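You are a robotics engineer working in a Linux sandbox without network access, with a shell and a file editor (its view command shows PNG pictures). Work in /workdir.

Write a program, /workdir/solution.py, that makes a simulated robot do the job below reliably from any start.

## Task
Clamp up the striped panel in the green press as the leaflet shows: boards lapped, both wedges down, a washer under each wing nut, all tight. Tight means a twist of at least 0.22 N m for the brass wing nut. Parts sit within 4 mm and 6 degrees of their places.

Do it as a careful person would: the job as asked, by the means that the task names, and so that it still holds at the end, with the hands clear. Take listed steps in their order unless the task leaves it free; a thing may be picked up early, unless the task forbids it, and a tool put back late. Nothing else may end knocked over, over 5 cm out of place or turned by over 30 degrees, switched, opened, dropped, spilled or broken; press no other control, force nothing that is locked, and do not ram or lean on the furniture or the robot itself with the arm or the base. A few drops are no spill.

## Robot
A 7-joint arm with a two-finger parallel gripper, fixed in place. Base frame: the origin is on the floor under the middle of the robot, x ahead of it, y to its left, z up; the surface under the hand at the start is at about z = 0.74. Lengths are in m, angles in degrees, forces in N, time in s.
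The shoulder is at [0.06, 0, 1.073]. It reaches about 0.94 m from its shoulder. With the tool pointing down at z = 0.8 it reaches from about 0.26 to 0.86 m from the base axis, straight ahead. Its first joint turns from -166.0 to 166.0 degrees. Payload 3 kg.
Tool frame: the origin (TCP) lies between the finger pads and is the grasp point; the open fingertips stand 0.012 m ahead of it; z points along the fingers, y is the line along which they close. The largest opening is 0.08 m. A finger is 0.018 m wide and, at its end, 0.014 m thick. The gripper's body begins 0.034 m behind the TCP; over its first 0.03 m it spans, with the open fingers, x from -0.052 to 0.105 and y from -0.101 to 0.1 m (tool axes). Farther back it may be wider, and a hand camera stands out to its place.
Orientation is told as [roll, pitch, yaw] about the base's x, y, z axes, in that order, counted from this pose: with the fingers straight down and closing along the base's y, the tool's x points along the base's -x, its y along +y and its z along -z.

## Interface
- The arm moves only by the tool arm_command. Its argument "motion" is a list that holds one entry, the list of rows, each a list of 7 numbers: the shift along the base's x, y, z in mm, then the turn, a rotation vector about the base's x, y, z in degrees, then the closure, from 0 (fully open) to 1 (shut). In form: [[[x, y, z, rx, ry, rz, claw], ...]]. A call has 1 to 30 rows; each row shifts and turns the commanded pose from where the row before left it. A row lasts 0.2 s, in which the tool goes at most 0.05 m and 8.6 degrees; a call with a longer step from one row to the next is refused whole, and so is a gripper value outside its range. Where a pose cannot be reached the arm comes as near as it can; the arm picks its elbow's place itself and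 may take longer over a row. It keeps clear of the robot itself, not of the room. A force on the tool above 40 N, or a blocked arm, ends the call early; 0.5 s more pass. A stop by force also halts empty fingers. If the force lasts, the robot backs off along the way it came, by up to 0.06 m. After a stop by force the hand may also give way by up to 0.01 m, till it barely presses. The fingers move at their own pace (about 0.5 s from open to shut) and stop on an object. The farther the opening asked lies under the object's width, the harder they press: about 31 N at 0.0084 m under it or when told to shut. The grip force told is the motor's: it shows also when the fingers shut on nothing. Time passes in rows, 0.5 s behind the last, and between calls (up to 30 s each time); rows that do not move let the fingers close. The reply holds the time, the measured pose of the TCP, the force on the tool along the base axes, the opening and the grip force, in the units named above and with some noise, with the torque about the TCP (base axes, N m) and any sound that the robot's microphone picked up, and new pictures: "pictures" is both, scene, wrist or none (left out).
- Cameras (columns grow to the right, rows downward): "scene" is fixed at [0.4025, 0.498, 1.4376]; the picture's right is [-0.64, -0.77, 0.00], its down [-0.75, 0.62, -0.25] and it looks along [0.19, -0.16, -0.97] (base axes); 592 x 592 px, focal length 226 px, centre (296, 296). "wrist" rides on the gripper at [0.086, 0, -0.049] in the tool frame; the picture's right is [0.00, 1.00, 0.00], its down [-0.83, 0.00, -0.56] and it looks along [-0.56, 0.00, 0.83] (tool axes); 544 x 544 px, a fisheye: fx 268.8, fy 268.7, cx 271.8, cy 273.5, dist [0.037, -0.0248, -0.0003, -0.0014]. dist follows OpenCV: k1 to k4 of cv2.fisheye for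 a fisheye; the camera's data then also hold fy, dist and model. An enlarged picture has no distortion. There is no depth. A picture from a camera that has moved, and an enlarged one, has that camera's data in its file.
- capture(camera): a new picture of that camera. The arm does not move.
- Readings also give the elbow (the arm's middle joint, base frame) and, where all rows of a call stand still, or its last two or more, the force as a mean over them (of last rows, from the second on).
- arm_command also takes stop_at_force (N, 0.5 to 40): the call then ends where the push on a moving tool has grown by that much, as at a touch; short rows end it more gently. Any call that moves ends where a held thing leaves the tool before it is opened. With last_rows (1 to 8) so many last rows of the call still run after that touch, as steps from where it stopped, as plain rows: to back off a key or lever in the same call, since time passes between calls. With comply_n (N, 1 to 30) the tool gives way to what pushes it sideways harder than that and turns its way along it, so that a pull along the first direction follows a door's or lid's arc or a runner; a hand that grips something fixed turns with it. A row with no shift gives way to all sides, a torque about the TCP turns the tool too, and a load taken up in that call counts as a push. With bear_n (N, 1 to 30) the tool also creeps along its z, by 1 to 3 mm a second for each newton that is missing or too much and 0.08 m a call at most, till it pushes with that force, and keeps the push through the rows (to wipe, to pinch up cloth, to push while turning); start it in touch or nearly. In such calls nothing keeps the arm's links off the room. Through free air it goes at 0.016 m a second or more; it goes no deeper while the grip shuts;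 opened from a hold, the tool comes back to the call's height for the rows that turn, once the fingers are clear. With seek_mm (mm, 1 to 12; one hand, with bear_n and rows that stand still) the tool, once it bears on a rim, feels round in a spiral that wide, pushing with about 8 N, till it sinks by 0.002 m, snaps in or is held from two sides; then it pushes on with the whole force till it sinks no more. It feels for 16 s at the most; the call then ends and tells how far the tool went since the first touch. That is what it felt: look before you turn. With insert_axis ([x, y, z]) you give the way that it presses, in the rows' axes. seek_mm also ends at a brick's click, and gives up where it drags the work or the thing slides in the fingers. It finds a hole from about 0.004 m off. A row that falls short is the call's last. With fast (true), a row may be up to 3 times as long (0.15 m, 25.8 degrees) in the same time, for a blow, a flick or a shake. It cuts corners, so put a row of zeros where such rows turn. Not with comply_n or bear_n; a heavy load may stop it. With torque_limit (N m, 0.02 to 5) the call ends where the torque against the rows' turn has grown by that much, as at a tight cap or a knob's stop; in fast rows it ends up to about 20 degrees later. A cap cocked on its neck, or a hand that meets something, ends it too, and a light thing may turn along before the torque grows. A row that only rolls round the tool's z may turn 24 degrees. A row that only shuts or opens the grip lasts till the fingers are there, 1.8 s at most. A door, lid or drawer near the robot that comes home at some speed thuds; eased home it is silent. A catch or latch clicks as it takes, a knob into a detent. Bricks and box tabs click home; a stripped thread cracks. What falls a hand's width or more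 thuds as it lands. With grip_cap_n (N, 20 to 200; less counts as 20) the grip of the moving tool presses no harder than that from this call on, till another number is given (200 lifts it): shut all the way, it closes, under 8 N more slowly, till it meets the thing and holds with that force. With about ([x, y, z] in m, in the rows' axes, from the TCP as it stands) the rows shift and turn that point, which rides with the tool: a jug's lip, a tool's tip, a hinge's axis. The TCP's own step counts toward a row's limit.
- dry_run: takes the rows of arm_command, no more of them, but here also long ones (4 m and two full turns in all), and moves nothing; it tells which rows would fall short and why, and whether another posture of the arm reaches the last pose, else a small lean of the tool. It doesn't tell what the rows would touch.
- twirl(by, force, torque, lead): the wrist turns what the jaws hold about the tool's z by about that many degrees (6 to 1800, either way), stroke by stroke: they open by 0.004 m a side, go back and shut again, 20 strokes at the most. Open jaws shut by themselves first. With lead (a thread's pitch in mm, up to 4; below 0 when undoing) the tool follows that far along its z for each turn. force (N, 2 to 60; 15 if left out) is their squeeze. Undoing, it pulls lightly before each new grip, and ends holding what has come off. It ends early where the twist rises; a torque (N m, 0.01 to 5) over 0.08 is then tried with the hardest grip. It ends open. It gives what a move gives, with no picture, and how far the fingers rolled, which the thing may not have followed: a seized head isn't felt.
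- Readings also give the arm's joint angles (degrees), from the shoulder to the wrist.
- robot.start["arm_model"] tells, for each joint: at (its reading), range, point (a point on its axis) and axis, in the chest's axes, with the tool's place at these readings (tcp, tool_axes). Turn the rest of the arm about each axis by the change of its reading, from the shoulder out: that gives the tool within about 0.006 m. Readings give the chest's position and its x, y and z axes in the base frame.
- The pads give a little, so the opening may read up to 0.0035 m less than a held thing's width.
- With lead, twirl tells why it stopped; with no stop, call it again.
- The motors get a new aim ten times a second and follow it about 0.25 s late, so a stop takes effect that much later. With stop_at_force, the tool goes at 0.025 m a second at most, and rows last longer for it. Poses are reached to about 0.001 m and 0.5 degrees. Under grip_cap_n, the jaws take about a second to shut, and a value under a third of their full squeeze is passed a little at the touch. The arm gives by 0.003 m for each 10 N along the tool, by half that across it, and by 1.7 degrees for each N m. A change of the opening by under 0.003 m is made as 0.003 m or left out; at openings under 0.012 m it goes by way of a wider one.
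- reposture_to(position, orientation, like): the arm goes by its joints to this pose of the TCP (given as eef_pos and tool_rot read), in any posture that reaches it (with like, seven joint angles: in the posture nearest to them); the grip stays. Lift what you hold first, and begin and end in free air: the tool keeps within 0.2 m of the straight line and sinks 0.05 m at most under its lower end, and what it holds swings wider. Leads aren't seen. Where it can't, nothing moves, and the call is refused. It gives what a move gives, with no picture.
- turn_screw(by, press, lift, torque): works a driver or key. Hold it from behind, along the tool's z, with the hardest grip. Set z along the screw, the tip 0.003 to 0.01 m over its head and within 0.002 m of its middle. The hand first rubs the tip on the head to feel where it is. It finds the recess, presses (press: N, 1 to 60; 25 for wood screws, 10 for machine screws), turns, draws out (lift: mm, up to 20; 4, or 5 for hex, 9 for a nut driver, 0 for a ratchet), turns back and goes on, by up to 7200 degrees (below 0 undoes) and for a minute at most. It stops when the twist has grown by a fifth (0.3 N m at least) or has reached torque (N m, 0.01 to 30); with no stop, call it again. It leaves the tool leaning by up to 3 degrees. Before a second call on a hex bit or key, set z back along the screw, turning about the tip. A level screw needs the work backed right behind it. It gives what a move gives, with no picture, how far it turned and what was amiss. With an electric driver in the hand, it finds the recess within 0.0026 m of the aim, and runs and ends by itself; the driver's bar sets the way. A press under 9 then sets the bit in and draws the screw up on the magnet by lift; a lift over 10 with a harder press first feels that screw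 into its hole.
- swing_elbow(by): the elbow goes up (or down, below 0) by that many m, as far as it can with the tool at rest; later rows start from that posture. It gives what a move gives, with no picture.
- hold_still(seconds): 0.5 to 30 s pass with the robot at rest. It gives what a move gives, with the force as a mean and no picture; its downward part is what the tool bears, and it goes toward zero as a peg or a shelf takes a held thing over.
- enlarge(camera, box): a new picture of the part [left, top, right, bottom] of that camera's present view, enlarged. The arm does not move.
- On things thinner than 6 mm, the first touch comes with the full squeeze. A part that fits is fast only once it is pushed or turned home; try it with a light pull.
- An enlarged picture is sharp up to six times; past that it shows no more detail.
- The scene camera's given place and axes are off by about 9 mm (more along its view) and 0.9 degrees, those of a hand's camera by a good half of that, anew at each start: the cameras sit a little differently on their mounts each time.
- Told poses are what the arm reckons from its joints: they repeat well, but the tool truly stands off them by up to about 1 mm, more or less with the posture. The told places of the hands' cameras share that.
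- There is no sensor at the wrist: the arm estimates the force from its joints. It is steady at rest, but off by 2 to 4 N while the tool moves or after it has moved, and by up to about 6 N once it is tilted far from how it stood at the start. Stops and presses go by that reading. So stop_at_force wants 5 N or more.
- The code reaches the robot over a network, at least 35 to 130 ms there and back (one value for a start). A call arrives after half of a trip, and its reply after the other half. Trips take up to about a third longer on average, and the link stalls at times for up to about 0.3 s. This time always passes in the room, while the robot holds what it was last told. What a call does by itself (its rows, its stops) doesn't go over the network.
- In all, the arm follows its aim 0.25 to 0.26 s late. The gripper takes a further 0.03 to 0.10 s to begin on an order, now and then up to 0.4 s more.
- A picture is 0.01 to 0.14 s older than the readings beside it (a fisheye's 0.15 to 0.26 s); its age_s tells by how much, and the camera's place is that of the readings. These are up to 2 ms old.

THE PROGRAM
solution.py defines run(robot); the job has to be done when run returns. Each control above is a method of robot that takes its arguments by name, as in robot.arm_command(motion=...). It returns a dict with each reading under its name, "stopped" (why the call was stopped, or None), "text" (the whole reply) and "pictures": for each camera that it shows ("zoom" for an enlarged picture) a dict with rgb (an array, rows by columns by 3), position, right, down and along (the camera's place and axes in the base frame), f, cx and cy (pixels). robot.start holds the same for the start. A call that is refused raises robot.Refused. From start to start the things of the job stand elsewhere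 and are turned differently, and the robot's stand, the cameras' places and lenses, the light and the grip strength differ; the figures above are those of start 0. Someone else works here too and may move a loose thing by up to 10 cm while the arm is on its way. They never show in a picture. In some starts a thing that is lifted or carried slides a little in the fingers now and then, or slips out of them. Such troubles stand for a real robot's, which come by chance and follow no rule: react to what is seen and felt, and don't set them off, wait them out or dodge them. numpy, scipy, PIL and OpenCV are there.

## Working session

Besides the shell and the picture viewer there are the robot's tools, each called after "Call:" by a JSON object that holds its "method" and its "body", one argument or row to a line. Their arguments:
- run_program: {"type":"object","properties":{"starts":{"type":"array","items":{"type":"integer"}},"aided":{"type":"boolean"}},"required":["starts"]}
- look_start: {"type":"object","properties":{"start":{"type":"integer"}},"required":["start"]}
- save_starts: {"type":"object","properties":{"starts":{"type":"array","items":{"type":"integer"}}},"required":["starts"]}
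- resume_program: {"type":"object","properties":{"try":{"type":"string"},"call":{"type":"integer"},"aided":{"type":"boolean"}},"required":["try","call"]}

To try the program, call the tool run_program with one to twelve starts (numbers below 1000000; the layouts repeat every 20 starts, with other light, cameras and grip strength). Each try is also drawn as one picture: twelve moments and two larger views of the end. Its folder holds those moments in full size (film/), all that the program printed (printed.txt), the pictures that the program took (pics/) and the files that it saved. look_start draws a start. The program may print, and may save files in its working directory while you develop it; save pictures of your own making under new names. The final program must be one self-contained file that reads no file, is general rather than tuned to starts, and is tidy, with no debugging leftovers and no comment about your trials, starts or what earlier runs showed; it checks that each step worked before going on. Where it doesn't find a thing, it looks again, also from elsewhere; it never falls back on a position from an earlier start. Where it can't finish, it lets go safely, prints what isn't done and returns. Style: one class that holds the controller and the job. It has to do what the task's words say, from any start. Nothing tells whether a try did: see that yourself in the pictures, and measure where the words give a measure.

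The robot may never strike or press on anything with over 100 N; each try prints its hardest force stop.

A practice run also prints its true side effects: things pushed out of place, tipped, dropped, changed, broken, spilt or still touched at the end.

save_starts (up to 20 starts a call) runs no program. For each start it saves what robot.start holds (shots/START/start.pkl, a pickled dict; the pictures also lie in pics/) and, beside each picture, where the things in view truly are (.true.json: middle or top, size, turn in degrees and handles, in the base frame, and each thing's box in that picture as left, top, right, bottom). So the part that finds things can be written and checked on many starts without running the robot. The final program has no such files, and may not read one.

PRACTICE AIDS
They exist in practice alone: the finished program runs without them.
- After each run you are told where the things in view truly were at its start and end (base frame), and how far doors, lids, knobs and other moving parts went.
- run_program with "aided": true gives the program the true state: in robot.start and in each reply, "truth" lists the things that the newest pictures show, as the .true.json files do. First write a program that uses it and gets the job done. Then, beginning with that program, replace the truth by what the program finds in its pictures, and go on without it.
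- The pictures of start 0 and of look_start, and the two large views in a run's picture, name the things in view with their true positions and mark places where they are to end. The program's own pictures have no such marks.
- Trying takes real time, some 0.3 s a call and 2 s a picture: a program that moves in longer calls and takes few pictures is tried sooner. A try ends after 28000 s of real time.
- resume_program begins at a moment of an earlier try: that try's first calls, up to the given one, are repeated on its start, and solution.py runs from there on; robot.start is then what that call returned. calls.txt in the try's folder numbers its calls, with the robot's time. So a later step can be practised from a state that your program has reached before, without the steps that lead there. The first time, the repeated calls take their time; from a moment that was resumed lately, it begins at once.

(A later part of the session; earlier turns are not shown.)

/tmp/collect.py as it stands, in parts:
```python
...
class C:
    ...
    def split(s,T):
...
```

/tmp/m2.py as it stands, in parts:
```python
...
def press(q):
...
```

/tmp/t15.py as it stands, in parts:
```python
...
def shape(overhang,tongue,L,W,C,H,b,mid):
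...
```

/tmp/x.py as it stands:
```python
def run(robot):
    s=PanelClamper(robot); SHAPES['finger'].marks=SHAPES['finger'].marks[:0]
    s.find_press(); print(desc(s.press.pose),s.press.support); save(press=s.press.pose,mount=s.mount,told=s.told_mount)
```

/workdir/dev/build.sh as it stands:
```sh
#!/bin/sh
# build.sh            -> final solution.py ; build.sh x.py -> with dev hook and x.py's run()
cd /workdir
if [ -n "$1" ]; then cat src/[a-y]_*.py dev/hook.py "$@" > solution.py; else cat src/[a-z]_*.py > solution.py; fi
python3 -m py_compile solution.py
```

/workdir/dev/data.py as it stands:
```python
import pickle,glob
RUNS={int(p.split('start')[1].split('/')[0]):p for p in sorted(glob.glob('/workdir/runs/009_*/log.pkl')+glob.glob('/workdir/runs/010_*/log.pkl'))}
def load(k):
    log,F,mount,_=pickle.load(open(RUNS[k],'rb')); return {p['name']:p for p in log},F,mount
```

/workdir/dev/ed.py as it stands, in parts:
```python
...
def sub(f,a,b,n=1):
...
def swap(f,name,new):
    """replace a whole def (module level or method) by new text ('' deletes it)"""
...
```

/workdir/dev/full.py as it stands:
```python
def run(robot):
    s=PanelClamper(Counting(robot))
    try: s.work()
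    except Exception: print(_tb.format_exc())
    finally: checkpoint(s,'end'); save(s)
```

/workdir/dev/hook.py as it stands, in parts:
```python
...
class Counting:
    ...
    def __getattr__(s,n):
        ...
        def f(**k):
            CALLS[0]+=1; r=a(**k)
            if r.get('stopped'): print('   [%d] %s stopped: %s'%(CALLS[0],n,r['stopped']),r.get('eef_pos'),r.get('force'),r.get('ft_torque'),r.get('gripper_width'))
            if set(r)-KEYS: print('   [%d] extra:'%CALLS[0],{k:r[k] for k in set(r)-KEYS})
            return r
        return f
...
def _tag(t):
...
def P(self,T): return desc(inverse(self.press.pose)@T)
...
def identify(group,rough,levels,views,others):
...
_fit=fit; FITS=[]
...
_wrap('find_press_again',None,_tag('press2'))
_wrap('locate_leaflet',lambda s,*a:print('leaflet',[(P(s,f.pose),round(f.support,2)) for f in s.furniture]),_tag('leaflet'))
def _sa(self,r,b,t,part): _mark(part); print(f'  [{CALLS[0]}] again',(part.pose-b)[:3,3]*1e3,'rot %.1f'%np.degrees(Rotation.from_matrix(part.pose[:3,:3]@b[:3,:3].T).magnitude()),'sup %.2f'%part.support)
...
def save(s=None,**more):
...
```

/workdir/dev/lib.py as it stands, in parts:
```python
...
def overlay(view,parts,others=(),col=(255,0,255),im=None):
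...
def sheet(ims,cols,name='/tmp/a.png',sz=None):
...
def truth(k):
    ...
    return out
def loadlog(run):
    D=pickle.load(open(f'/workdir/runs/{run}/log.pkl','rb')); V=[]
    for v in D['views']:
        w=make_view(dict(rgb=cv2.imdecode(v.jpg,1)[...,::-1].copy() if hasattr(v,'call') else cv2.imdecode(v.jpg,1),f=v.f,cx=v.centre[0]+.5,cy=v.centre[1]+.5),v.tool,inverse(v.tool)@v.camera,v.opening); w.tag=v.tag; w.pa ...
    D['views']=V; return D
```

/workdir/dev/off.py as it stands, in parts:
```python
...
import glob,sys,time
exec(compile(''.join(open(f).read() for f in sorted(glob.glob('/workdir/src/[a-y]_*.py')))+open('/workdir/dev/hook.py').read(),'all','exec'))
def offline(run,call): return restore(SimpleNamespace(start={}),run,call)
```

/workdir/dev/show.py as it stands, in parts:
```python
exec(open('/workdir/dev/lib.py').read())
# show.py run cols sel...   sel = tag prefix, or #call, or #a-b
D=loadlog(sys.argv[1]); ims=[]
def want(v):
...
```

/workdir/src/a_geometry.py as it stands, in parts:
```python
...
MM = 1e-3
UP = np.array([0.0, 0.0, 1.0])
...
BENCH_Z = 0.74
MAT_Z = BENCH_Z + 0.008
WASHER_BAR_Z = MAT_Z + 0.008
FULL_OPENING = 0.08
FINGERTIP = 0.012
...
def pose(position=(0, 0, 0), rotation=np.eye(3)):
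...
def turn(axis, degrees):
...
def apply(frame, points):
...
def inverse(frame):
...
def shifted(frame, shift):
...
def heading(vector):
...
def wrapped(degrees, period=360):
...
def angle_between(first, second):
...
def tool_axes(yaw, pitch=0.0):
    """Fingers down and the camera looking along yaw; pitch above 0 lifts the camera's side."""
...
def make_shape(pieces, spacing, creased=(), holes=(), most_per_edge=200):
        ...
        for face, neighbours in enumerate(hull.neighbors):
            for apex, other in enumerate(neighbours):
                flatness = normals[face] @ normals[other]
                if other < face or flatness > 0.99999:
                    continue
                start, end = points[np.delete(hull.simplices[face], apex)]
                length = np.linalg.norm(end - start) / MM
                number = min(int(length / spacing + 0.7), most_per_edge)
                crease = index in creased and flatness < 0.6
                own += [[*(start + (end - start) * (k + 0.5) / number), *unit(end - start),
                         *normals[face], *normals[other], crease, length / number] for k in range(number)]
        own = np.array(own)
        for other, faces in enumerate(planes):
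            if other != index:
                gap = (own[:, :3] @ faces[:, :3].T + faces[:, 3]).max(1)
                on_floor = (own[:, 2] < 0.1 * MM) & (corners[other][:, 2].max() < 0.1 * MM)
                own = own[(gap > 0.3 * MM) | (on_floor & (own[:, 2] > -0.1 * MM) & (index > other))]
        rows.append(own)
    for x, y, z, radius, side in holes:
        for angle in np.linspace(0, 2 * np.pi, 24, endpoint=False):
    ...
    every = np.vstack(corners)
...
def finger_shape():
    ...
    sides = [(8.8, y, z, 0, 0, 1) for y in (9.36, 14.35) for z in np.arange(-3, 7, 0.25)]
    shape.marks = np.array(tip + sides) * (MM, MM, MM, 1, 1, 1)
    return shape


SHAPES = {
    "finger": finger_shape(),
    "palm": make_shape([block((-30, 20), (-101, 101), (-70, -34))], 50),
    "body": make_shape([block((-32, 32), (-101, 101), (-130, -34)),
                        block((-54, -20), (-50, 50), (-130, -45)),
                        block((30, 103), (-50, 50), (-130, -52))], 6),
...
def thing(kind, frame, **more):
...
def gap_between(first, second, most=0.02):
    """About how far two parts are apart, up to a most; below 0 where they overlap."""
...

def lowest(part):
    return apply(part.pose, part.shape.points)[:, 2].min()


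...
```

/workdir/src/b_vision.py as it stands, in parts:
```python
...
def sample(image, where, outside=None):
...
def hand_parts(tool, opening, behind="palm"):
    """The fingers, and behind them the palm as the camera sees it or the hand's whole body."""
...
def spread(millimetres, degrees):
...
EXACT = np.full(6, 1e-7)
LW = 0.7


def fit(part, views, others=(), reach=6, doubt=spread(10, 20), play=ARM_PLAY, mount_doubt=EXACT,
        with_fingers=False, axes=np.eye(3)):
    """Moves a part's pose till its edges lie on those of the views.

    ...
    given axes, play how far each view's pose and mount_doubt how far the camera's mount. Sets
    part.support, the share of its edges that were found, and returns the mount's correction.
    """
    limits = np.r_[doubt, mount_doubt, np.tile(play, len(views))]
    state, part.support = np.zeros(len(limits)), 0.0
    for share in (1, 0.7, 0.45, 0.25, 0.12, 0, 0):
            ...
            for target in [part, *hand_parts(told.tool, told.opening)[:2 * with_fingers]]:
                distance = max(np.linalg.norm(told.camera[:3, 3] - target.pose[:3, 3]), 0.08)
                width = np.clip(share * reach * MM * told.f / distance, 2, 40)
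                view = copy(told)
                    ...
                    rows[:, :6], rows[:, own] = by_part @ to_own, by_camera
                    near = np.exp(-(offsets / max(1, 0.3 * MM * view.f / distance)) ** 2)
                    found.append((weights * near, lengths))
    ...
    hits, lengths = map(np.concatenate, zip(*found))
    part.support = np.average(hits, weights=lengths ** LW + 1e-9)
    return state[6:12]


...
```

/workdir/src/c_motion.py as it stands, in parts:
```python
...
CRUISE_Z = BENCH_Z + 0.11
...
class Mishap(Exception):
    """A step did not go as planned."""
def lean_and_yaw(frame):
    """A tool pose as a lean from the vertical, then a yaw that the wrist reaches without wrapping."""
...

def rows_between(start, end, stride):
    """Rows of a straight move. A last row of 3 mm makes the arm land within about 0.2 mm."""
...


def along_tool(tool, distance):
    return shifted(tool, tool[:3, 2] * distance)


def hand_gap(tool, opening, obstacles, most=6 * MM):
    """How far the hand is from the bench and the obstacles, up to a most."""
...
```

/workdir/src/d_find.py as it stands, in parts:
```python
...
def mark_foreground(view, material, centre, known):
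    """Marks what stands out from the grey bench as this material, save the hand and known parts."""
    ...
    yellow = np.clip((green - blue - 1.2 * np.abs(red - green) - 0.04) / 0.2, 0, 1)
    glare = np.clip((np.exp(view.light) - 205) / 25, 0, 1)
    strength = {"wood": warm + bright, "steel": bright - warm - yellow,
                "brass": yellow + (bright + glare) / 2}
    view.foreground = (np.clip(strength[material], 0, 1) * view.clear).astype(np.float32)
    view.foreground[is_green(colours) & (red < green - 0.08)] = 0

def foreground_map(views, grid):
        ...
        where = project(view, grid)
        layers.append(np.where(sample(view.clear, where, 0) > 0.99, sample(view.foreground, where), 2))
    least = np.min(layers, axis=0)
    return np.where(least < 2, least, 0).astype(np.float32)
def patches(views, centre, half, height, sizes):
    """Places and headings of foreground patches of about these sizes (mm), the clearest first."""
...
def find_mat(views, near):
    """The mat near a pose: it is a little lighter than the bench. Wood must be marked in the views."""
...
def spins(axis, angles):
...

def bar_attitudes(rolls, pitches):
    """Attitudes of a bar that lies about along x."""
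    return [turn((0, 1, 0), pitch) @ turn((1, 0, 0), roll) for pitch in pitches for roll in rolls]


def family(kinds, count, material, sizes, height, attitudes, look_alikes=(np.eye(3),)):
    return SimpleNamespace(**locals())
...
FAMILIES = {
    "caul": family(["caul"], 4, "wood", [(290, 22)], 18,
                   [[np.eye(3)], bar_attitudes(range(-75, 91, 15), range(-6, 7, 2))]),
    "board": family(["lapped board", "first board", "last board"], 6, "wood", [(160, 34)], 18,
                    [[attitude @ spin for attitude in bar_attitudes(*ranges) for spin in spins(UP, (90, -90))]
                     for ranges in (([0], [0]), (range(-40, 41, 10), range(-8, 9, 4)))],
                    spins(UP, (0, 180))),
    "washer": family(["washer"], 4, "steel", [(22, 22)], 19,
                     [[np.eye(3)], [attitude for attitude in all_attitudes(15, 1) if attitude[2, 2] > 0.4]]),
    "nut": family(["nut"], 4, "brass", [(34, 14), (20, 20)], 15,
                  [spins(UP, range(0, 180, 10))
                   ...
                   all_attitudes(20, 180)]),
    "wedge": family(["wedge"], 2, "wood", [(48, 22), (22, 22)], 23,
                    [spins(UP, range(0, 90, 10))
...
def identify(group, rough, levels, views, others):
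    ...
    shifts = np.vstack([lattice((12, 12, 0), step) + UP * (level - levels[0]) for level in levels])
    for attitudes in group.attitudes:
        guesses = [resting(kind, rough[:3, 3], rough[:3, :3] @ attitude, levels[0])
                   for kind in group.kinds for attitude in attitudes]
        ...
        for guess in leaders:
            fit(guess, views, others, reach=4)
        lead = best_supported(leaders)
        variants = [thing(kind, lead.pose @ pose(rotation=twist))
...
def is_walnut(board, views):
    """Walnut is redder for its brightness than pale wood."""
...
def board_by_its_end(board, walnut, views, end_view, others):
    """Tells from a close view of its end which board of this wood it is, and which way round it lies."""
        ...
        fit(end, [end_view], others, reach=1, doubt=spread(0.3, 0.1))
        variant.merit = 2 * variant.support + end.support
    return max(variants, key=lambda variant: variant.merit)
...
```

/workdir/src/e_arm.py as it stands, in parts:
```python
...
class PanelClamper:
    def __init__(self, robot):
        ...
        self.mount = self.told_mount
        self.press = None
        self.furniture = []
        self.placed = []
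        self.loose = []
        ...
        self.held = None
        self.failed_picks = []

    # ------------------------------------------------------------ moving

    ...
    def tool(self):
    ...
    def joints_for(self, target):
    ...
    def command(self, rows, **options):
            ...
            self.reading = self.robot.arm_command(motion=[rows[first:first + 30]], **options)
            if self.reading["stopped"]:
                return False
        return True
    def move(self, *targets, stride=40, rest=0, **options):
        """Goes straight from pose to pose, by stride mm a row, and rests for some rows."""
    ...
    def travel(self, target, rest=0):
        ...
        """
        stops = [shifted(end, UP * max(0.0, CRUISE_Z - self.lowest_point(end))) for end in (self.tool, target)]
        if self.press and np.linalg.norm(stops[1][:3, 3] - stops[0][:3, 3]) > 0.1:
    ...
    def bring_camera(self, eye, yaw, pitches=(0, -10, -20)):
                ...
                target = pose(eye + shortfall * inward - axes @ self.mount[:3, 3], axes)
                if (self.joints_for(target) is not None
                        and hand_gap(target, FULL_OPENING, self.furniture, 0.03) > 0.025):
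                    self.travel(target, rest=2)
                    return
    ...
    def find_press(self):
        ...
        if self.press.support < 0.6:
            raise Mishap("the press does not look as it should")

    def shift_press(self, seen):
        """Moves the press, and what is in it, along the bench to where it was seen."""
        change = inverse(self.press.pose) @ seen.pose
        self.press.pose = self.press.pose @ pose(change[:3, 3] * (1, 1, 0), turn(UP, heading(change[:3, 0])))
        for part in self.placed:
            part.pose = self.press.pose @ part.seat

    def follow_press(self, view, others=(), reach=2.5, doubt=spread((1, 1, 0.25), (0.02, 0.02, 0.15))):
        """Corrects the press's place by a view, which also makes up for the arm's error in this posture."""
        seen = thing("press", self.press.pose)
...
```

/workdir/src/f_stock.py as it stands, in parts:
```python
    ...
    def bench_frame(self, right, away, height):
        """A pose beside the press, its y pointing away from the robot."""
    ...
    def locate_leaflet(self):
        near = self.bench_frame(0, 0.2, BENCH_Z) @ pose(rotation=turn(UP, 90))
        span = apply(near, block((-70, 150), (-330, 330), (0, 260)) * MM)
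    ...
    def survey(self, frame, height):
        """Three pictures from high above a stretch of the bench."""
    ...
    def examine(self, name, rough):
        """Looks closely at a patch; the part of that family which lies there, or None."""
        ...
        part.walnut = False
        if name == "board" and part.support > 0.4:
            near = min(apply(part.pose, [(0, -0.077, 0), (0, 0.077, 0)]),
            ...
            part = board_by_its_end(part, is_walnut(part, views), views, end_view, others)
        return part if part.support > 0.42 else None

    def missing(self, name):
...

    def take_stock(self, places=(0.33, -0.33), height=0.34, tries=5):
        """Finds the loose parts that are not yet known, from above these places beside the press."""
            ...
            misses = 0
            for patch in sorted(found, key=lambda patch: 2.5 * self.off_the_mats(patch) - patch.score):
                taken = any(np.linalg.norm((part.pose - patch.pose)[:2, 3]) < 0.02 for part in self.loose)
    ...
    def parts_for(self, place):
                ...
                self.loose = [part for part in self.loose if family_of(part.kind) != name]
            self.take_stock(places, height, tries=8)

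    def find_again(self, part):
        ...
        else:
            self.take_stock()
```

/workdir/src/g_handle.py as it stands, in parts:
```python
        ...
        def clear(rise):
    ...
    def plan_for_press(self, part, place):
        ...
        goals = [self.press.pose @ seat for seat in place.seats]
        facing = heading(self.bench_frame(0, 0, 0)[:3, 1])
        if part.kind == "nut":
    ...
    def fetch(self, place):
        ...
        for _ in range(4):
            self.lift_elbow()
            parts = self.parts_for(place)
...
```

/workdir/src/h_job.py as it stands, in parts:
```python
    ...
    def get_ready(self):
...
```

```bash
cd /workdir
cp -r src dev/src5 && cat > /tmp/e1.py <<'E'
exec(open('/workdir/dev/ed.py').read())
sub('a','''    shape.marks = np.array(tip + sides) * (MM, MM, MM, 1, 1, 1)
''','''    shape.marks = np.pad(np.array(tip + sides) * (MM, MM, MM, 1, 1, 1), ((0, 0), (0, 8)))
''')
sub('a','''FULL_OPENING = 0.08''','''BENCH_HALF_LENGTH = 0.62
FULL_OPENING = 0.08''')
sub('b','LW = 0.7\n','')
sub('b','lengths ** LW','lengths ** 0.7')
swap('c','rows_between','''
def poses_between(start, end, stride):
    """The poses of a straight move, a row apart. A last row of 3 mm lands the arm within about 0.2 mm."""
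    (lean, yaw), (end_lean, end_yaw) = lean_and_yaw(start), lean_and_yaw(end)
    shift = end[:3, 3] - start[:3, 3]
    length = np.linalg.norm(shift) / MM
    angle = abs(end_yaw - yaw) + np.linalg.norm(end_lean - lean)
    if length < 0.05 and angle < 0.05:
        return [start]
    tail = 3 / length if length > 6 and stride > 3 else 0
    rows = int(np.ceil(max(length * (1 - tail) / stride, angle / 8)))
    shares = np.unique([*np.linspace(0, 1 - tail, rows + 1), 1])
    axes = [turn(UP, yaw + (end_yaw - yaw) * share) @ turn(lean + (end_lean - lean) * share, 1)
            for share in np.minimum(shares / (1 - tail), 1)]
    return [pose(start[:3, 3] + shift * share, rotation) for share, rotation in zip(shares, axes)]


def rows_between(start, end, stride):
    way = poses_between(start, end, stride)
    return [np.r_[(after - before)[:3, 3] / MM,
                  Rotation.from_matrix(after[:3, :3] @ before[:3, :3].T).as_rotvec(degrees=True)]
            for before, after in zip(way, way[1:])]
''')
sub('e','''        self.press = None
''','''        self.press = None
        self.bench = None
''')
sub('e','''        self.failed_picks = []
''','''        self.failed_picks = []
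        self.false_patches = []
''')
sub('e','''            if self.reading["stopped"]:
                return False''','''            if self.reading["stopped"] or "out of reach" in self.reading["text"]:
                return False''')
swap('e','travel','''
    def carried(self, tool):
        """The hand and what it holds, were the tool at this pose."""
        load = [thing(self.held.kind, tool @ self.held.in_hand)] if self.held else []
        return hand_parts(tool, self.opening, "body") + load

    def leeway(self, tool):
        """How far the hand and its load are from tall things, and how far it is from the robot's body."""
        tall = [part for part in self.furniture if part.kind in ("wall", "leaflet")]
        gaps = [gap_between(*pair, 0.03) for pair in product(self.carried(tool), tall)]
        return np.array([min(gaps, default=0.03), min(np.linalg.norm(tool[:2, 3]), 0.39)])

    def route(self, target, short_cut):
        """Stops up in the air on the way to a pose; by the middle of the bench where a straight way is not clear."""
        ends = [shifted(end, UP * max(0.0, CRUISE_Z - min(map(lowest, self.carried(end)))))
                for end in (self.tool, target)]
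        needed = np.minimum(*map(self.leeway, ends)) * (0.8, 0.97)
        if self.bench is None or short_cut and all((self.leeway(step) >= needed).all()
                                                   for step in poses_between(*ends, 40)):
            return ends
        lane = np.clip(apply(inverse(self.bench), [end[:3, 3] for end in ends]), (-0.36, -0.07, 0), (0.36, -0.03, 1))
        return [ends[0], *(pose(place, end[:3, :3]) for place, end in zip(apply(self.bench, lane), ends)), ends[1]]

    def travel(self, target, rest=0):
        """Goes up, over everything on the bench, and down to a pose."""
        for short_cut in (True, False):
            if self.move(*self.route(target, short_cut), target, rest=rest):
                return
            if self.reading["stopped"]:
                raise Mishap(f"the arm was stopped on its way: {self.reading['stopped']}")
            self.lift_elbow(tolerance=0)
        raise Mishap("the arm did not reach its goal")
''')
swap('e','lowest_point','')
swap('e','lift_elbow','''
    def lift_elbow(self, tolerance=12):
        """The elbow wanders sideways over long moves; this brings it back over the arm."""
        joints = self.joints_for(self.tool)
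        if joints is not None and abs(joints[4] - self.reading["joint angles"][4]) < tolerance:
            return
        place = self.tool[:2, 3] * np.clip(1, *np.array([0.4, 0.62]) / np.linalg.norm(self.tool[:2, 3]))
        high = pose((*place, max(self.tool[2, 3], CRUISE_Z + 0.06)), tool_axes(lean_and_yaw(self.tool)[1]))
        joints = self.joints_for(high)
        self.move(*self.route(high, short_cut=True), high)
        if joints is not None and self.tool[2, 3] > CRUISE_Z:
            with suppress(self.robot.Refused):
                self.reading = self.robot.reposture_to(
                    position=high[:3, 3].tolist(), orientation=[0, 0, heading(-high[:3, 0])], like=joints.tolist())
''')
sub('e','''                if (self.joints_for(target) is not None
                        and hand_gap(target, FULL_OPENING, self.furniture, 0.03) > 0.025):
''','''                if (self.leeway(target) > (0.025, 0.33)).all() and self.joints_for(target) is not None:
''')
sub('e','''            raise Mishap("the press does not look as it should")
''','''            raise Mishap("the press does not look as it should")
        self.bench = pose((*self.press.pose[:2, 3], BENCH_Z), turn(UP, self.facing - 90))
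        self.furniture = [thing("wall", self.bench @ pose(rotation=spin) @ pose((BENCH_HALF_LENGTH, 0, 0)))
                          for spin in spins(UP, (0, 180))]

    @property
    def facing(self):
        """The heading across the press, away from the robot."""
        away = heading(self.press.pose[:3, 3])
        return away + wrapped(heading(self.press.pose[:3, 1]) - away, 180)
''')
for f in 'egh': 
    try: sub(f,'heading(self.bench_frame(0, 0, 0)[:3, 1])','self.facing',0)
    except AssertionError: pass
swap('f','bench_frame','')
sub('f','self.bench_frame(0, 0.2, BENCH_Z) @ pose(rotation=turn(UP, 90))','self.bench @ pose((0, 0.2, 0), turn(UP, 90))')
swap('f','take_stock','''
    def take_stock(self, wanted=None, places=(0.33, -0.33), height=0.34):
        """Finds the loose parts that are not yet known, from above these places beside the press.

        Patches that came to nothing before are only tried again for the wanted family.
        """
        frames = [self.bench @ pose((right, -0.03, MAT_Z - BENCH_Z)) for right in places]
        surveys = [(frame, self.survey(frame, height)) for frame in frames]
        leaflets = [part for part in self.furniture if part.kind == "leaflet"]
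        for frame, views in surveys * (not self.mats):
            for view in views:
                mark_foreground(view, "wood", frame[:3, 3], self.fixed)
            self.furniture.append(find_mat(views, frame))
        for name, group in FAMILIES.items():
            found = []
            for frame, views in surveys * (self.missing(name) > 0):
                for view in views:
                    mark_foreground(view, group.material, frame[:3, 3], self.fixed + self.loose + leaflets)
                found += patches(views, frame[:3, 3], 0.3, BENCH_Z + group.height * MM, group.sizes)
            tries = 6 if name == wanted else 3
            for patch in sorted(found, key=lambda patch: -self.promise(name, patch)):
                if tries and self.missing(name) > 0 and self.promise(name, patch) > (-1 if name == wanted else 0):
                    part = self.examine(name, patch.pose)
                    if part:
                        self.loose.append(part)
                    else:
                        self.false_patches.append((name, patch))
                        tries -= 1
''')
swap('f','off_the_mats','''
    def promise(self, name, patch):
        """How likely a patch is to be a part of that family which is not yet known."""
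        right, away, _ = apply(inverse(self.bench), patch.pose[:3, 3])
        if (abs(right) > BENCH_HALF_LENGTH - 0.03 or not -0.225 < away < 0.3
                or any(distance(part, patch) < 0.02 for part in self.loose)):
            return -np.inf
        corner = SHAPES["mat"].points.max(0)[:2]
        off_mats = min(np.linalg.norm(np.maximum(np.abs(inverse(mat.pose) @ patch.pose)[:2, 3] - corner, 0))
                       for mat in self.mats)
        in_vain = sum(old_name == name and distance(old, patch) < 0.015 for old_name, old in self.false_patches)
        return patch.score - min(2.5 * off_mats, 0.4) - 0.6 * np.sqrt(in_vain)
''')
sub('a','''def lowest(part):''','''def distance(first, second):
    """How far the middles of two things are apart, seen from above."""
    return np.linalg.norm((first.pose - second.pose)[:2, 3])


def lowest(part):''')
sub('b','''distance = max(np.linalg.norm(told.camera''','''depth = max(np.linalg.norm(told.camera''')
sub('b','told.f / distance','told.f / depth'); sub('b','view.f / distance','view.f / depth')
sub('c','''def along_tool(tool, distance):
    return shifted(tool, tool[:3, 2] * distance)''','''def along_tool(tool, length):
    return shifted(tool, tool[:3, 2] * length)''')
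sub('f','self.take_stock(places, height, tries=8)','self.take_stock(name, places, height)')
sub('f','''        else:
            self.take_stock()''','''        else:
            self.take_stock(name)''')
sub('d','''    glare = np.clip((np.exp(view.light) - 205) / 25, 0, 1)
    strength = {"wood": warm + bright, "steel": bright - warm - yellow,
                "brass": yellow + (bright + glare) / 2}
''','''    strength = {"wood": warm + bright, "steel": bright - warm - yellow, "brass": yellow + 0.7 * (warm + bright)}
''')
sub('d','''        layers.append(np.where(sample(view.clear, where, 0) > 0.99, sample(view.foreground, where), 2))
''','''        filled = cv2.morphologyEx(sample(view.foreground, where), cv2.MORPH_CLOSE,
                                  cv2.getStructuringElement(cv2.MORPH_ELLIPSE, (5, 5)))
        layers.append(np.where(sample(view.clear, where, 0) > 0.99, filled, 2))
''')
sub('/workdir/dev/hook.py','''            if set(r)-KEYS: print('   [%d] extra:'%CALLS[0],{k:r[k] for k in set(r)-KEYS})
''','''            X={k:r[k] for k in set(r)-KEYS if not any(w in k for w in('mean force','stops so far','joints allow','times; it has','stopped in row'))}
            if X: print('   [%d] extra:'%CALLS[0],str(X)[:230])
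''')
sub('/workdir/dev/hook.py',"n,r['stopped'])","n,r['stopped'][:70])")
sub('/workdir/dev/hook.py',"for f in s.furniture]),_tag('leaflet'))","for f in s.furniture[2:]]),_tag('leaflet'))")
E
python3 /tmp/e1.py && dev/build.sh dev/full.py && for r in runs/*/log.pkl; do python3 - <<E
import pickle
try:
    D=pickle.load(open('$r','rb'))
    if isinstance(D,dict) and len(D.get('notes',[]))>5: print('$r',len(D['notes']),end='; ')
except Exception as e: pass
E
done
```

```text
runs/014_start0/log.pkl 20; runs/014_start6/log.pkl 20; runs/015_start0/log.pkl 23; runs/027_start0/log.pkl 44; runs/027_start14/log.pkl 84; 
```

```bash
cd /workdir && cat > dev/ident.py <<'E'
# ident.py families maxcall run...   re-runs identify() on the logged examines and compares with the start's truth
exec(open('/workdir/dev/lib.py').read())
cv2.setNumThreads(1)
from multiprocessing import Pool
import os
fam=sys.argv[1].split(','); maxcall=int(sys.argv[2])
def one(run):
    D=loadlog(run,lambda v:v.tag.rstrip('0123456789') in fam and getattr(v,'call',0)<=maxcall); T=truth(int(run.split('start')[1])); out=[]
    for n in D['notes']:
        V=[v for v in D['views'] if v.tag==n['tag']]
        if not V: continue
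        g=FAMILIES[n['name']]; others=[thing(*o) for o in n['others']]; t=time.process_time()
        for v in V[:3]: mark_foreground(v,g.material,n['rough'][:3,3],others)
        p=identify(g,n['rough'],n['levels'],V[:3],others); s0=p.support
        if len(V)>3: p=board_by_its_end(p,is_walnut(p,V[:3]),V[:3],V[3],others)
        c=[q for q in T if q.kind in g.kinds and distance(q,SimpleNamespace(pose=n['rough']))<.025]
        tilt=angle_between(p.pose[:3,2],UP)
        line=f"{run[:3]}/{run.split('start')[1]:>2} {n['tag']:9} sup {s0:.2f} {p.support:.2f} tilt {tilt:5.1f} low {(lowest(p)-BENCH_Z)*1e3:5.1f} cpu {time.process_time()-t:.1f} "
        if c:
            q=c[0]; e=(p.pose-q.pose)[:3,3]*1e3; dy=wrapped(heading(p.pose[:3,0])-heading(q.pose[:3,0]),90)
            bad=np.abs(e).max()>2.2 or (abs(tilt-q.tilt)>2 and q.kind!='wedge') or p.kind!=q.kind or ('board' in q.kind and getattr(p,'walnut',None)!=('walnut' in q.name))
            line+=f"TRUE err {e.round(1)} yaw {dy:.1f} truetilt {q.tilt:.1f} {'BAD '+p.kind+'/'+q.name if bad else ''}"
        else: line+='at '+str((apply(inverse(D['press']),p.pose[:3,3])*1e3).round())
        out.append(line)
    return out
with Pool(2) as P:
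    for o in P.imap(one,[os.path.basename(r) for a in sys.argv[3:] for r in sorted(glob.glob('/workdir/runs/'+a))]): print('\n'.join(o))
E
python3 - <<'E'
exec(open('/workdir/dev/ed.py').read())
sub('/workdir/dev/lib.py','def loadlog(run):','def loadlog(run,want=lambda v:True):')
sub('/workdir/dev/lib.py',"    for v in D['views']:\n","    for v in filter(want,D['views']):\n")
sub('/workdir/dev/show.py',"D=loadlog(sys.argv[1]); ims=[]","ims=[]")
sub('/workdir/dev/show.py',"for v in D['views']:","D=loadlog(sys.argv[1],want)\nfor v in D['views']:")
sub('d','''def bar_attitudes(rolls, pitches):
    """Attitudes of a bar that lies about along x."""
    return [turn((0, 1, 0), pitch) @ turn((1, 0, 0), roll) for pitch in pitches for roll in rolls]
''','''def bar_attitudes(rolls, pitches, yaws=(0,)):
    """Attitudes of a bar that lies about along x."""
    return list(Rotation.from_euler("xyz", list(product(rolls, pitches, yaws)), degrees=True).as_matrix())
''')
sub('d','[[np.eye(3)], bar_attitudes(range(-75, 91, 15), range(-6, 7, 2))]','''[bar_attitudes([0], [0], np.arange(-4, 4.1, 0.5)),
                    bar_attitudes(range(-75, 91, 15), range(-4, 5, 2), range(-2, 3))]''')
sub('d','(([0], [0]), (range(-40, 41, 10), range(-8, 9, 4)))','(([0], [0], range(-6, 7)), (range(-40, 41, 10), (-4, 0, 4), (-2, 0, 2)))')
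sub('d','''    for attitudes in group.attitudes:
''','''    for attitudes, doubt in zip(group.attitudes, (spread((10, 10, 0.3), (0.1, 0.1, 20)), spread(10, 20))):
''')
sub('d','fit(guess, views, others, reach=4)\n','fit(guess, views, others, reach=4, doubt=doubt)\n')
E
python3 dev/ident.py caul,board,wedge 200 014_start6 015_start0 027_start0 027_start14
```

```text
014/ 6 caul0     sup 0.83 0.83 tilt   0.2 low   7.6 cpu 0.3 TRUE err [-0.4  0.3 -0.1] yaw 0.2 truetilt 0.0 
014/ 6 caul1     sup 0.78 0.78 tilt   0.1 low   7.5 cpu 0.3 TRUE err [-0.1  0.5 -0.3] yaw 0.2 truetilt 0.0 
014/ 6 caul2     sup 0.78 0.78 tilt   0.1 low   7.8 cpu 0.3 TRUE err [-0.3  0.4 -0. ] yaw 0.2 truetilt 0.0 
014/ 6 caul3     sup 0.84 0.84 tilt   0.4 low   7.5 cpu 0.3 TRUE err [-0.2  0.7 -0.2] yaw 0.2 truetilt 0.0 
014/ 6 board12   sup 0.63 0.63 tilt   0.7 low   6.3 cpu 3.3 TRUE err [-0.1  0.4 -0.9] yaw -0.2 truetilt 0.0 BAD first board/walnut edge board
014/ 6 board13   sup 0.65 0.65 tilt   0.6 low   6.2 cpu 3.3 TRUE err [-0.1  0.6 -1.1] yaw -0.3 truetilt 0.0 BAD last board/walnut lapped board
014/ 6 board14   sup 0.86 0.86 tilt   0.3 low   7.5 cpu 1.0 TRUE err [-0.4 -0.  -0.3] yaw 0.4 truetilt 0.0 BAD last board/pale edge board
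014/ 6 board15   sup 0.69 0.69 tilt   0.4 low   7.8 cpu 3.3 TRUE err [ 0.1  0.1 -0.1] yaw -0.1 truetilt 0.0 BAD lapped board/walnut lapped board
014/ 6 board16   sup 0.63 0.63 tilt   0.5 low   6.9 cpu 3.4 TRUE err [-0.4  0.1 -0.6] yaw -0.3 truetilt 0.0 BAD lapped board/pale lapped board
014/ 6 board17   sup 0.35 0.35 tilt  11.8 low  -3.3 cpu 3.3 at [-629.  157.  -12.]
014/ 6 wedge18   sup 0.92 0.92 tilt   0.2 low   8.3 cpu 0.7 TRUE err [-0.6 -0.6  0.4] yaw -0.1 truetilt 0.0 
014/ 6 wedge19   sup 0.92 0.92 tilt  57.3 low   0.7 cpu 2.9 TRUE err [-0.4 -0.7  0.4] yaw -1.8 truetilt 57.0 
015/ 0 caul0     sup 0.78 0.78 tilt   0.1 low   7.5 cpu 0.3 TRUE err [-0.7  0.2 -0.4] yaw 0.4 truetilt 0.0 
015/ 0 caul1     sup 0.78 0.78 tilt   0.3 low   7.3 cpu 0.3 TRUE err [-0.8  0.3 -0.5] yaw 0.4 truetilt 0.0 
015/ 0 caul2     sup 0.77 0.77 tilt   0.1 low   7.5 cpu 0.3 TRUE err [-0.9  0.1 -0.3] yaw 0.4 truetilt 0.0 
015/ 0 caul3     sup 0.75 0.75 tilt   0.3 low   7.3 cpu 0.3 TRUE err [-1.  -0.  -0.5] yaw 0.3 truetilt 0.0 
015/ 0 board4    sup 0.56 0.56 tilt   0.4 low   7.2 cpu 1.9 TRUE err [-0.4  0.  -0.5] yaw -0.1 truetilt 0.0 BAD first board/walnut edge board
015/ 0 board5    sup 0.55 0.55 tilt   0.5 low   6.1 cpu 2.0 TRUE err [-0.  -0.1 -1.5] yaw -0.2 truetilt 0.0 BAD last board/walnut lapped board
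015/ 0 board6    sup 0.75 0.75 tilt   0.6 low   7.3 cpu 0.7 TRUE err [-0.5 -0.5 -0.3] yaw -0.1 truetilt 0.0 BAD last board/pale edge board
015/ 0 board7    sup 0.19 0.19 tilt  10.9 low  -1.4 cpu 2.1 at [481. 264.  -5.]
015/ 0 board8    sup 0.61 0.61 tilt   0.3 low   7.6 cpu 2.1 TRUE err [-0.8 -0.5 -0.1] yaw -0.1 truetilt 0.0 BAD lapped board/pale lapped board
015/ 0 board9    sup 0.60 0.60 tilt   0.4 low   6.3 cpu 2.1 TRUE err [-0.8  0.5 -1.2] yaw -0.2 truetilt 0.0 BAD last board/pale lapped board
015/ 0 board10   sup 0.65 0.65 tilt   0.3 low   7.4 cpu 2.9 TRUE err [-1.  -0.9 -0.5] yaw 0.5 truetilt 0.0 BAD last board/walnut lapped board
015/ 0 wedge11   sup 0.78 0.78 tilt   0.1 low   7.5 cpu 0.6 TRUE err [-0.8  0.3 -0.5] yaw 0.2 truetilt 0.0 
015/ 0 wedge12   sup 0.15 0.15 tilt   2.5 low   9.3 cpu 1.9 at [441. 124.  17.]
015/ 0 wedge13   sup 0.26 0.26 tilt  51.1 low   2.3 cpu 1.9 at [231. 265.   9.]
015/ 0 wedge14   sup 0.85 0.85 tilt   0.4 low   8.2 cpu 0.6 TRUE err [-1.2 -0.6  0.3] yaw 0.4 truetilt 0.0 
027/ 0 caul0     sup 0.74 0.74 tilt   0.5 low   7.5 cpu 0.2 TRUE err [-0.9  0.1 -0.4] yaw 0.4 truetilt 0.0 
027/ 0 caul1     sup 0.73 0.73 tilt   0.4 low   7.2 cpu 0.2 TRUE err [-0.8  0.1 -0.6] yaw 0.4 truetilt 0.0 
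027/ 0 caul2     sup 0.73 0.73 tilt   0.1 low   7.2 cpu 0.2 TRUE err [-0.8  0.1 -0.5] yaw 0.4 truetilt 0.0 
027/ 0 caul3     sup 0.73 0.73 tilt   0.4 low   7.4 cpu 0.3 TRUE err [-1.2  0.1 -0.2] yaw 0.3 truetilt 0.0 
027/ 0 board4    sup 0.53 0.55 tilt   0.5 low   6.5 cpu 2.2 TRUE err [-0.4  0.  -1. ] yaw -0.1 truetilt 0.0 
027/ 0 board5    sup 0.52 0.52 tilt   0.3 low   6.5 cpu 2.3 TRUE err [-0.1 -0.2 -1.3] yaw -0.1 truetilt 0.0 
027/ 0 board6    sup 0.76 0.72 tilt   0.4 low   7.7 cpu 1.0 TRUE err [-0.2 -0.5 -0.1] yaw -0.1 truetilt 0.0 
027/ 0 board7    sup 0.61 0.60 tilt   0.3 low   7.7 cpu 2.4 TRUE err [-0.8 -0.7 -0. ] yaw -0.1 truetilt 0.0 
027/ 0 board8    sup 0.58 0.57 tilt   0.6 low   6.0 cpu 2.3 TRUE err [-0.4  0.4 -1.3] yaw -0.3 truetilt 0.0 BAD last board/pale lapped board
027/ 0 board9    sup 0.64 0.64 tilt   0.4 low   7.5 cpu 3.1 TRUE err [-0.7 -0.8 -0.4] yaw 0.5 truetilt 0.0 
027/ 0 wedge22   sup 0.76 0.76 tilt   0.2 low   7.6 cpu 0.6 TRUE err [-0.6  0.2 -0.4] yaw 0.2 truetilt 0.0 
027/ 0 wedge23   sup 0.84 0.84 tilt   0.4 low   8.1 cpu 0.7 TRUE err [-1.1 -0.7  0.2] yaw 0.3 truetilt 0.0 
027/14 caul0     sup 0.68 0.68 tilt   0.6 low   8.3 cpu 0.9 TRUE err [-0.6  0.1  0.5] yaw 0.3 truetilt 0.0 
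027/14 caul1     sup 0.67 0.67 tilt   2.2 low   8.0 cpu 0.9 TRUE err [-0.3 -0.5  0.4] yaw 0.3 truetilt 0.0 BAD caul/oak caul
027/14 caul2     sup 0.69 0.69 tilt   3.2 low   7.8 cpu 1.0 TRUE err [-0.8 -0.5  0.4] yaw 0.3 truetilt 0.0 BAD caul/oak caul
027/14 caul3     sup 0.66 0.66 tilt   2.8 low   7.8 cpu 1.2 TRUE err [-0.2  0.   0.4] yaw 0.3 truetilt 0.0 BAD caul/oak caul
027/14 caul4     sup 0.32 0.32 tilt  28.0 low   7.5 cpu 0.9 at [-277.   89.   -0.]
027/14 caul5     sup 0.17 0.17 tilt   2.3 low   6.9 cpu 0.9 at [-408.   88.   -3.]
027/14 caul6     sup 0.14 0.14 tilt   6.0 low   5.4 cpu 1.0 at [-337.   65.    6.]
027/14 caul7     sup 0.16 0.16 tilt   2.5 low  11.5 cpu 1.0 at [-216.   23.    0.]
027/14 board8    sup 0.51 0.49 tilt   0.6 low   6.8 cpu 2.2 TRUE err [-0.8 -0.  -0.6] yaw -0.4 truetilt 0.0 
027/14 board9    sup 0.44 0.46 tilt   0.6 low   6.9 cpu 2.2 TRUE err [-1.  -0.1 -0.4] yaw -0.5 truetilt 0.0 
027/14 board10   sup 0.71 0.68 tilt   0.2 low   8.2 cpu 1.0 TRUE err [ 0.  -0.5  0.3] yaw -0.3 truetilt 0.0 
027/14 board11   sup 0.48 0.49 tilt   0.4 low   7.8 cpu 2.3 TRUE err [-0.5 -0.5 -0. ] yaw -0.3 truetilt 0.0 
027/14 board12   sup 0.59 0.55 tilt   0.6 low   8.1 cpu 2.3 TRUE err [-1.   0.1  0.3] yaw -0.4 truetilt 0.0 BAD last board/pale lapped board
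027/14 board13   sup 0.58 0.57 tilt   1.2 low   7.3 cpu 2.3 TRUE err [-0.6 -0.  -0.1] yaw -0.5 truetilt 0.0 BAD last board/pale lapped board
027/14 wedge22   sup 0.00 0.00 tilt   0.0 low   8.0 cpu 0.9 TRUE err [-11.2 -12.3   0. ] yaw 0.9 truetilt 0.0 BAD wedge/beech wedge
027/14 wedge23   sup 0.00 0.00 tilt   0.0 low   8.0 cpu 0.9 TRUE err [-13.2 -13.3   0. ] yaw -12.0 truetilt 0.0 BAD wedge/beech wedge
027/14 wedge24   sup 0.43 0.43 tilt  89.3 low   4.5 cpu 2.5 at [ 197. -125.   -2.]
027/14 wedge25   sup 0.47 0.47 tilt  93.3 low  -1.6 cpu 2.6 at [208. 112.  -6.]
```

```bash
cd /workdir && cat > /tmp/v.py <<'E'
exec(open('/workdir/dev/lib.py').read())
ims=[]
for run,tag in (('027_start0','board8'),('027_start14','board9')):
    D=loadlog(run,lambda v:v.tag==tag); n=[n for n in D['notes'] if n['tag']==tag][0]; p=thing(n['kind'],n['pose'])
    for v in D['views'][1:]: ims.append(overlay(v,[p]))
sheet(ims,3)
E
python3 /tmp/v.py
```

```text
(no output)
```

View /tmp/a.png

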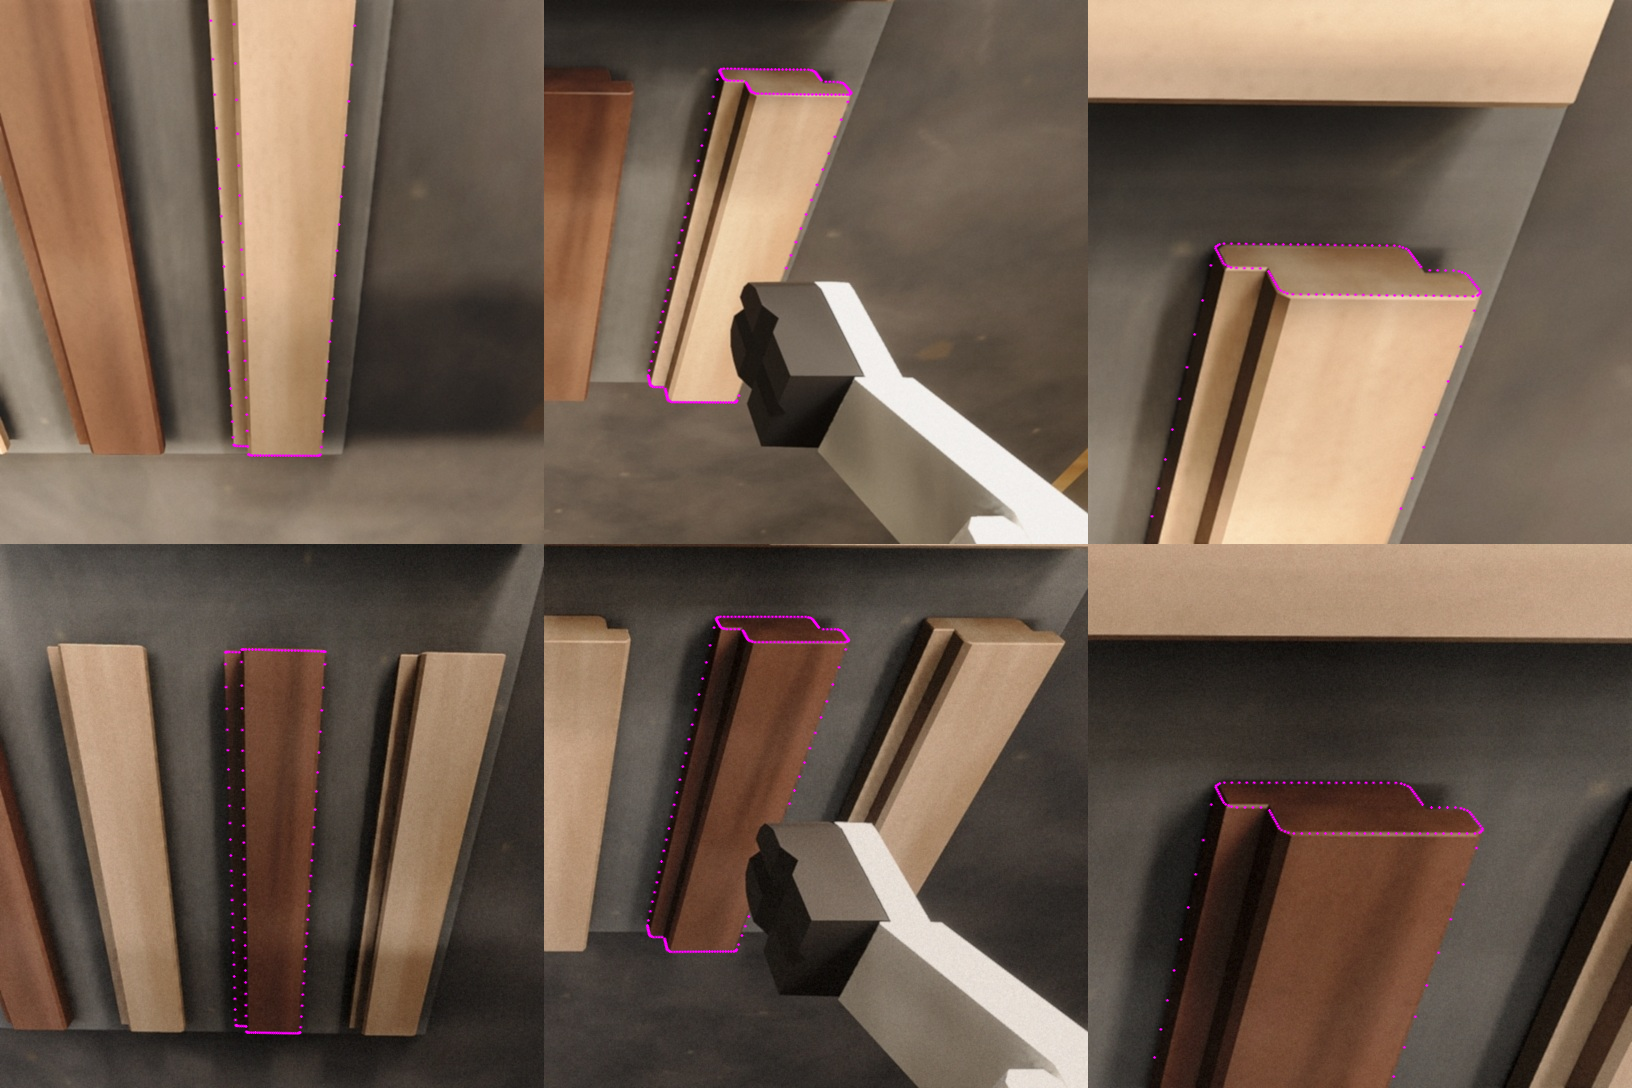

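```bash
cd /workdir && python3 - <<'E'
exec(open('/workdir/dev/ed.py').read())
sub('a','''                crease = index in creased and flatness < 0.6
''','''                upright = np.abs(normals[[face, other], 2]).min() < 0.01
                crease = index in creased and flatness < (0.8 if upright else 0.6)
''')
sub('a','''                gap = (own[:, :3] @ faces[:, :3].T + faces[:, 3]).max(1)
                on_floor = (own[:, 2] < 0.1 * MM) & (corners[other][:, 2].max() < 0.1 * MM)
                own = own[(gap > 0.3 * MM) | (on_floor & (own[:, 2] > -0.1 * MM) & (index > other))]
''','''                gaps = np.sort(own[:, :3] @ faces[:, :3].T + faces[:, 3]) / MM
                on_top = (np.abs(own[:, 2]) < 0.1 * MM) & (corners[other][:, 2].max() < 0.1 * MM)
                own = own[(gaps[:, -1] > 0.3) | (on_top & (gaps[:, -2] < -0.5))]
''')
sub('b','''    part.support = np.average(hits, weights=lengths ** 0.7 + 1e-9)
''','''    part.support, part.detail = np.average(hits, weights=lengths ** 0.7 + 1e-9), hits.mean()
''')
sub('b','state, part.support = np.zeros(len(limits)), 0.0','state, part.support, part.detail = np.zeros(len(limits)), 0.0, 0.0')
sub('b','''    part.support, the share of its edges that were found, and returns the mount's correction.
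''','''    part.support, the share of its edges that were found, and part.detail, in which short edges count
    as much as long ones. Returns the mount's correction.
''')
sub('d','variant.merit = 2 * variant.support + end.support','variant.merit = 2 * variant.detail + end.detail')
sub('/workdir/dev/ident.py',"if len(V)>3: p=board_by_its_end(p,is_walnut(p,V[:3]),V[:3],V[3],others)","""m=''
        if len(V)>3: p=board_by_its_end(p,is_walnut(p,V[:3]),V[:3],V[3],others); m=np.sort([x.merit for x in FITS[-8::2]]); m='margin %.2f '%(m[-1]-m[-2])""")
sub('/workdir/dev/ident.py',"""time.process_time()-t:.1f} \"""","""time.process_time()-t:.1f} {m}\"""")
sub('/workdir/dev/ident.py',"def one(run):","""_fit=fit; FITS=[]
def fit(part,*a,**k): FITS.append(part); del FITS[:-20]; return _fit(part,*a,**k)
def one(run):""")
E
python3 dev/ident.py caul,board 200 027_start0 027_start14 | cut -c1-150
```

```text
027/ 0 caul0     sup 0.75 0.75 tilt   0.0 low   7.6 cpu 0.2 TRUE err [-1.   0.1 -0.3] yaw 0.4 truetilt 0.0 
027/ 0 caul1     sup 0.74 0.74 tilt   0.1 low   7.2 cpu 0.2 TRUE err [-0.8  0.1 -0.6] yaw 0.4 truetilt 0.0 
027/ 0 caul2     sup 0.73 0.73 tilt   0.2 low   7.2 cpu 0.2 TRUE err [-0.9  0.2 -0.5] yaw 0.4 truetilt 0.0 
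027/ 0 caul3     sup 0.74 0.74 tilt   0.9 low   7.4 cpu 0.3 TRUE err [-1.3  0.2 -0.2] yaw 0.3 truetilt 0.0 
027/ 0 board4    sup 0.56 0.58 tilt   0.5 low   6.4 cpu 2.7 margin 0.17 TRUE err [-0.4  0.1 -1.1] yaw -0.1 truetilt 0.0 
027/ 0 board5    sup 0.56 0.56 tilt   0.3 low   6.5 cpu 2.9 margin 0.10 TRUE err [-0.1 -0.1 -1.3] yaw -0.1 truetilt 0.0 
027/ 0 board6    sup 0.77 0.72 tilt   0.3 low   7.6 cpu 1.5 margin 0.27 TRUE err [-0.2 -0.4 -0.2] yaw -0.2 truetilt 0.0 
027/ 0 board7    sup 0.61 0.60 tilt   0.4 low   7.6 cpu 3.0 margin 0.26 TRUE err [-0.7 -0.6 -0.1] yaw -0.2 truetilt 0.0 
027/ 0 board8    sup 0.61 0.59 tilt   0.6 low   6.6 cpu 2.5 margin 0.21 TRUE err [-0.8  0.3 -0.9] yaw -0.2 truetilt 0.0 
027/ 0 board9    sup 0.64 0.65 tilt   0.5 low   7.4 cpu 4.0 margin 0.20 TRUE err [-0.7 -0.7 -0.4] yaw 0.4 truetilt 0.0 
027/14 caul0     sup 0.62 0.62 tilt   0.5 low   8.4 cpu 0.9 TRUE err [-0.6  0.1  0.5] yaw 0.3 truetilt 0.0 
027/14 caul1     sup 0.61 0.61 tilt   0.3 low   7.9 cpu 0.9 TRUE err [-0.3 -0.4  0.2] yaw 0.4 truetilt 0.0 
027/14 caul2     sup 0.61 0.61 tilt   0.1 low   8.1 cpu 1.0 TRUE err [-0.7 -0.3  0.3] yaw 0.4 truetilt 0.0 
027/14 caul3     sup 0.63 0.63 tilt   0.7 low   8.0 cpu 1.2 TRUE err [-0.3  0.4  0.3] yaw 0.3 truetilt 0.0 
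027/14 caul4     sup 0.26 0.26 tilt  28.3 low   7.4 cpu 0.9 at [-277.   89.   -0.]
027/14 caul5     sup 0.19 0.19 tilt  24.8 low   9.2 cpu 1.0 at [-408.   89.    1.]
027/14 caul6     sup 0.11 0.11 tilt   2.4 low   7.2 cpu 1.0 at [-341.   84.   -4.]
027/14 caul7     sup 0.13 0.13 tilt  88.8 low  15.1 cpu 1.0 at [-224.   33.   13.]
027/14 board8    sup 0.47 0.46 tilt   0.6 low   6.7 cpu 2.9 margin 0.16 TRUE err [-0.8  0.  -0.6] yaw -0.4 truetilt 0.0 
027/14 board9    sup 0.42 0.43 tilt   0.6 low   6.9 cpu 2.9 margin 0.10 TRUE err [-1.1 -0.1 -0.4] yaw -0.5 truetilt 0.0 
027/14 board10   sup 0.70 0.67 tilt   0.2 low   8.1 cpu 1.4 margin 0.28 TRUE err [ 0.  -0.5  0.3] yaw -0.3 truetilt 0.0 
027/14 board11   sup 0.47 0.48 tilt   0.6 low   7.7 cpu 2.8 margin 0.15 TRUE err [-0.5 -0.5 -0. ] yaw -0.3 truetilt 0.0 
027/14 board12   sup 0.61 0.59 tilt   0.5 low   7.9 cpu 2.7 margin 0.24 TRUE err [-0.7  0.4  0.2] yaw -0.3 truetilt 0.0 
027/14 board13   sup 0.61 0.60 tilt   0.5 low   7.7 cpu 2.8 margin 0.21 TRUE err [-0.6  0.1  0.1] yaw -0.4 truetilt 0.0 
```

```bash
cd /workdir && python3 - <<'E'
exec(open('/workdir/dev/ed.py').read())
sub('f','part.support > 0.4:','part.support > 0.33:')
sub('f','return part if part.support > 0.42 else None','return part if part.support > group.least_support else None')
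sub('d','def family(kinds, count, material, sizes,','def family(kinds, count, least_support, material, sizes,')
sub('d','["caul"], 4,','["caul"], 4, 0.42,'); sub('d','"last board"], 6,','"last board"], 6, 0.36,'); sub('d','["washer"], 4,','["washer"], 4, 0.5,')
sub('d','["nut"], 4,','["nut"], 4, 0.42,'); sub('d','["wedge"], 2,','["wedge"], 2, 0.52,')
E
cat > dev/ready.py <<'E'
def run(robot):
    import io,contextlib
    s=PanelClamper(Counting(robot)); out=io.StringIO()
    with contextlib.redirect_stdout(out):
        try: s.get_ready()
        except Exception: print(_tb.format_exc())
        finally: save(s)
    open('out.txt','w').write(out.getvalue()); print(out.getvalue().splitlines()[-1],'rejected',out.getvalue().count('REJECTED'),'extra',out.getvalue().count('extra'))
E
dev/build.sh dev/ready.py
```

```text
(no output)
```

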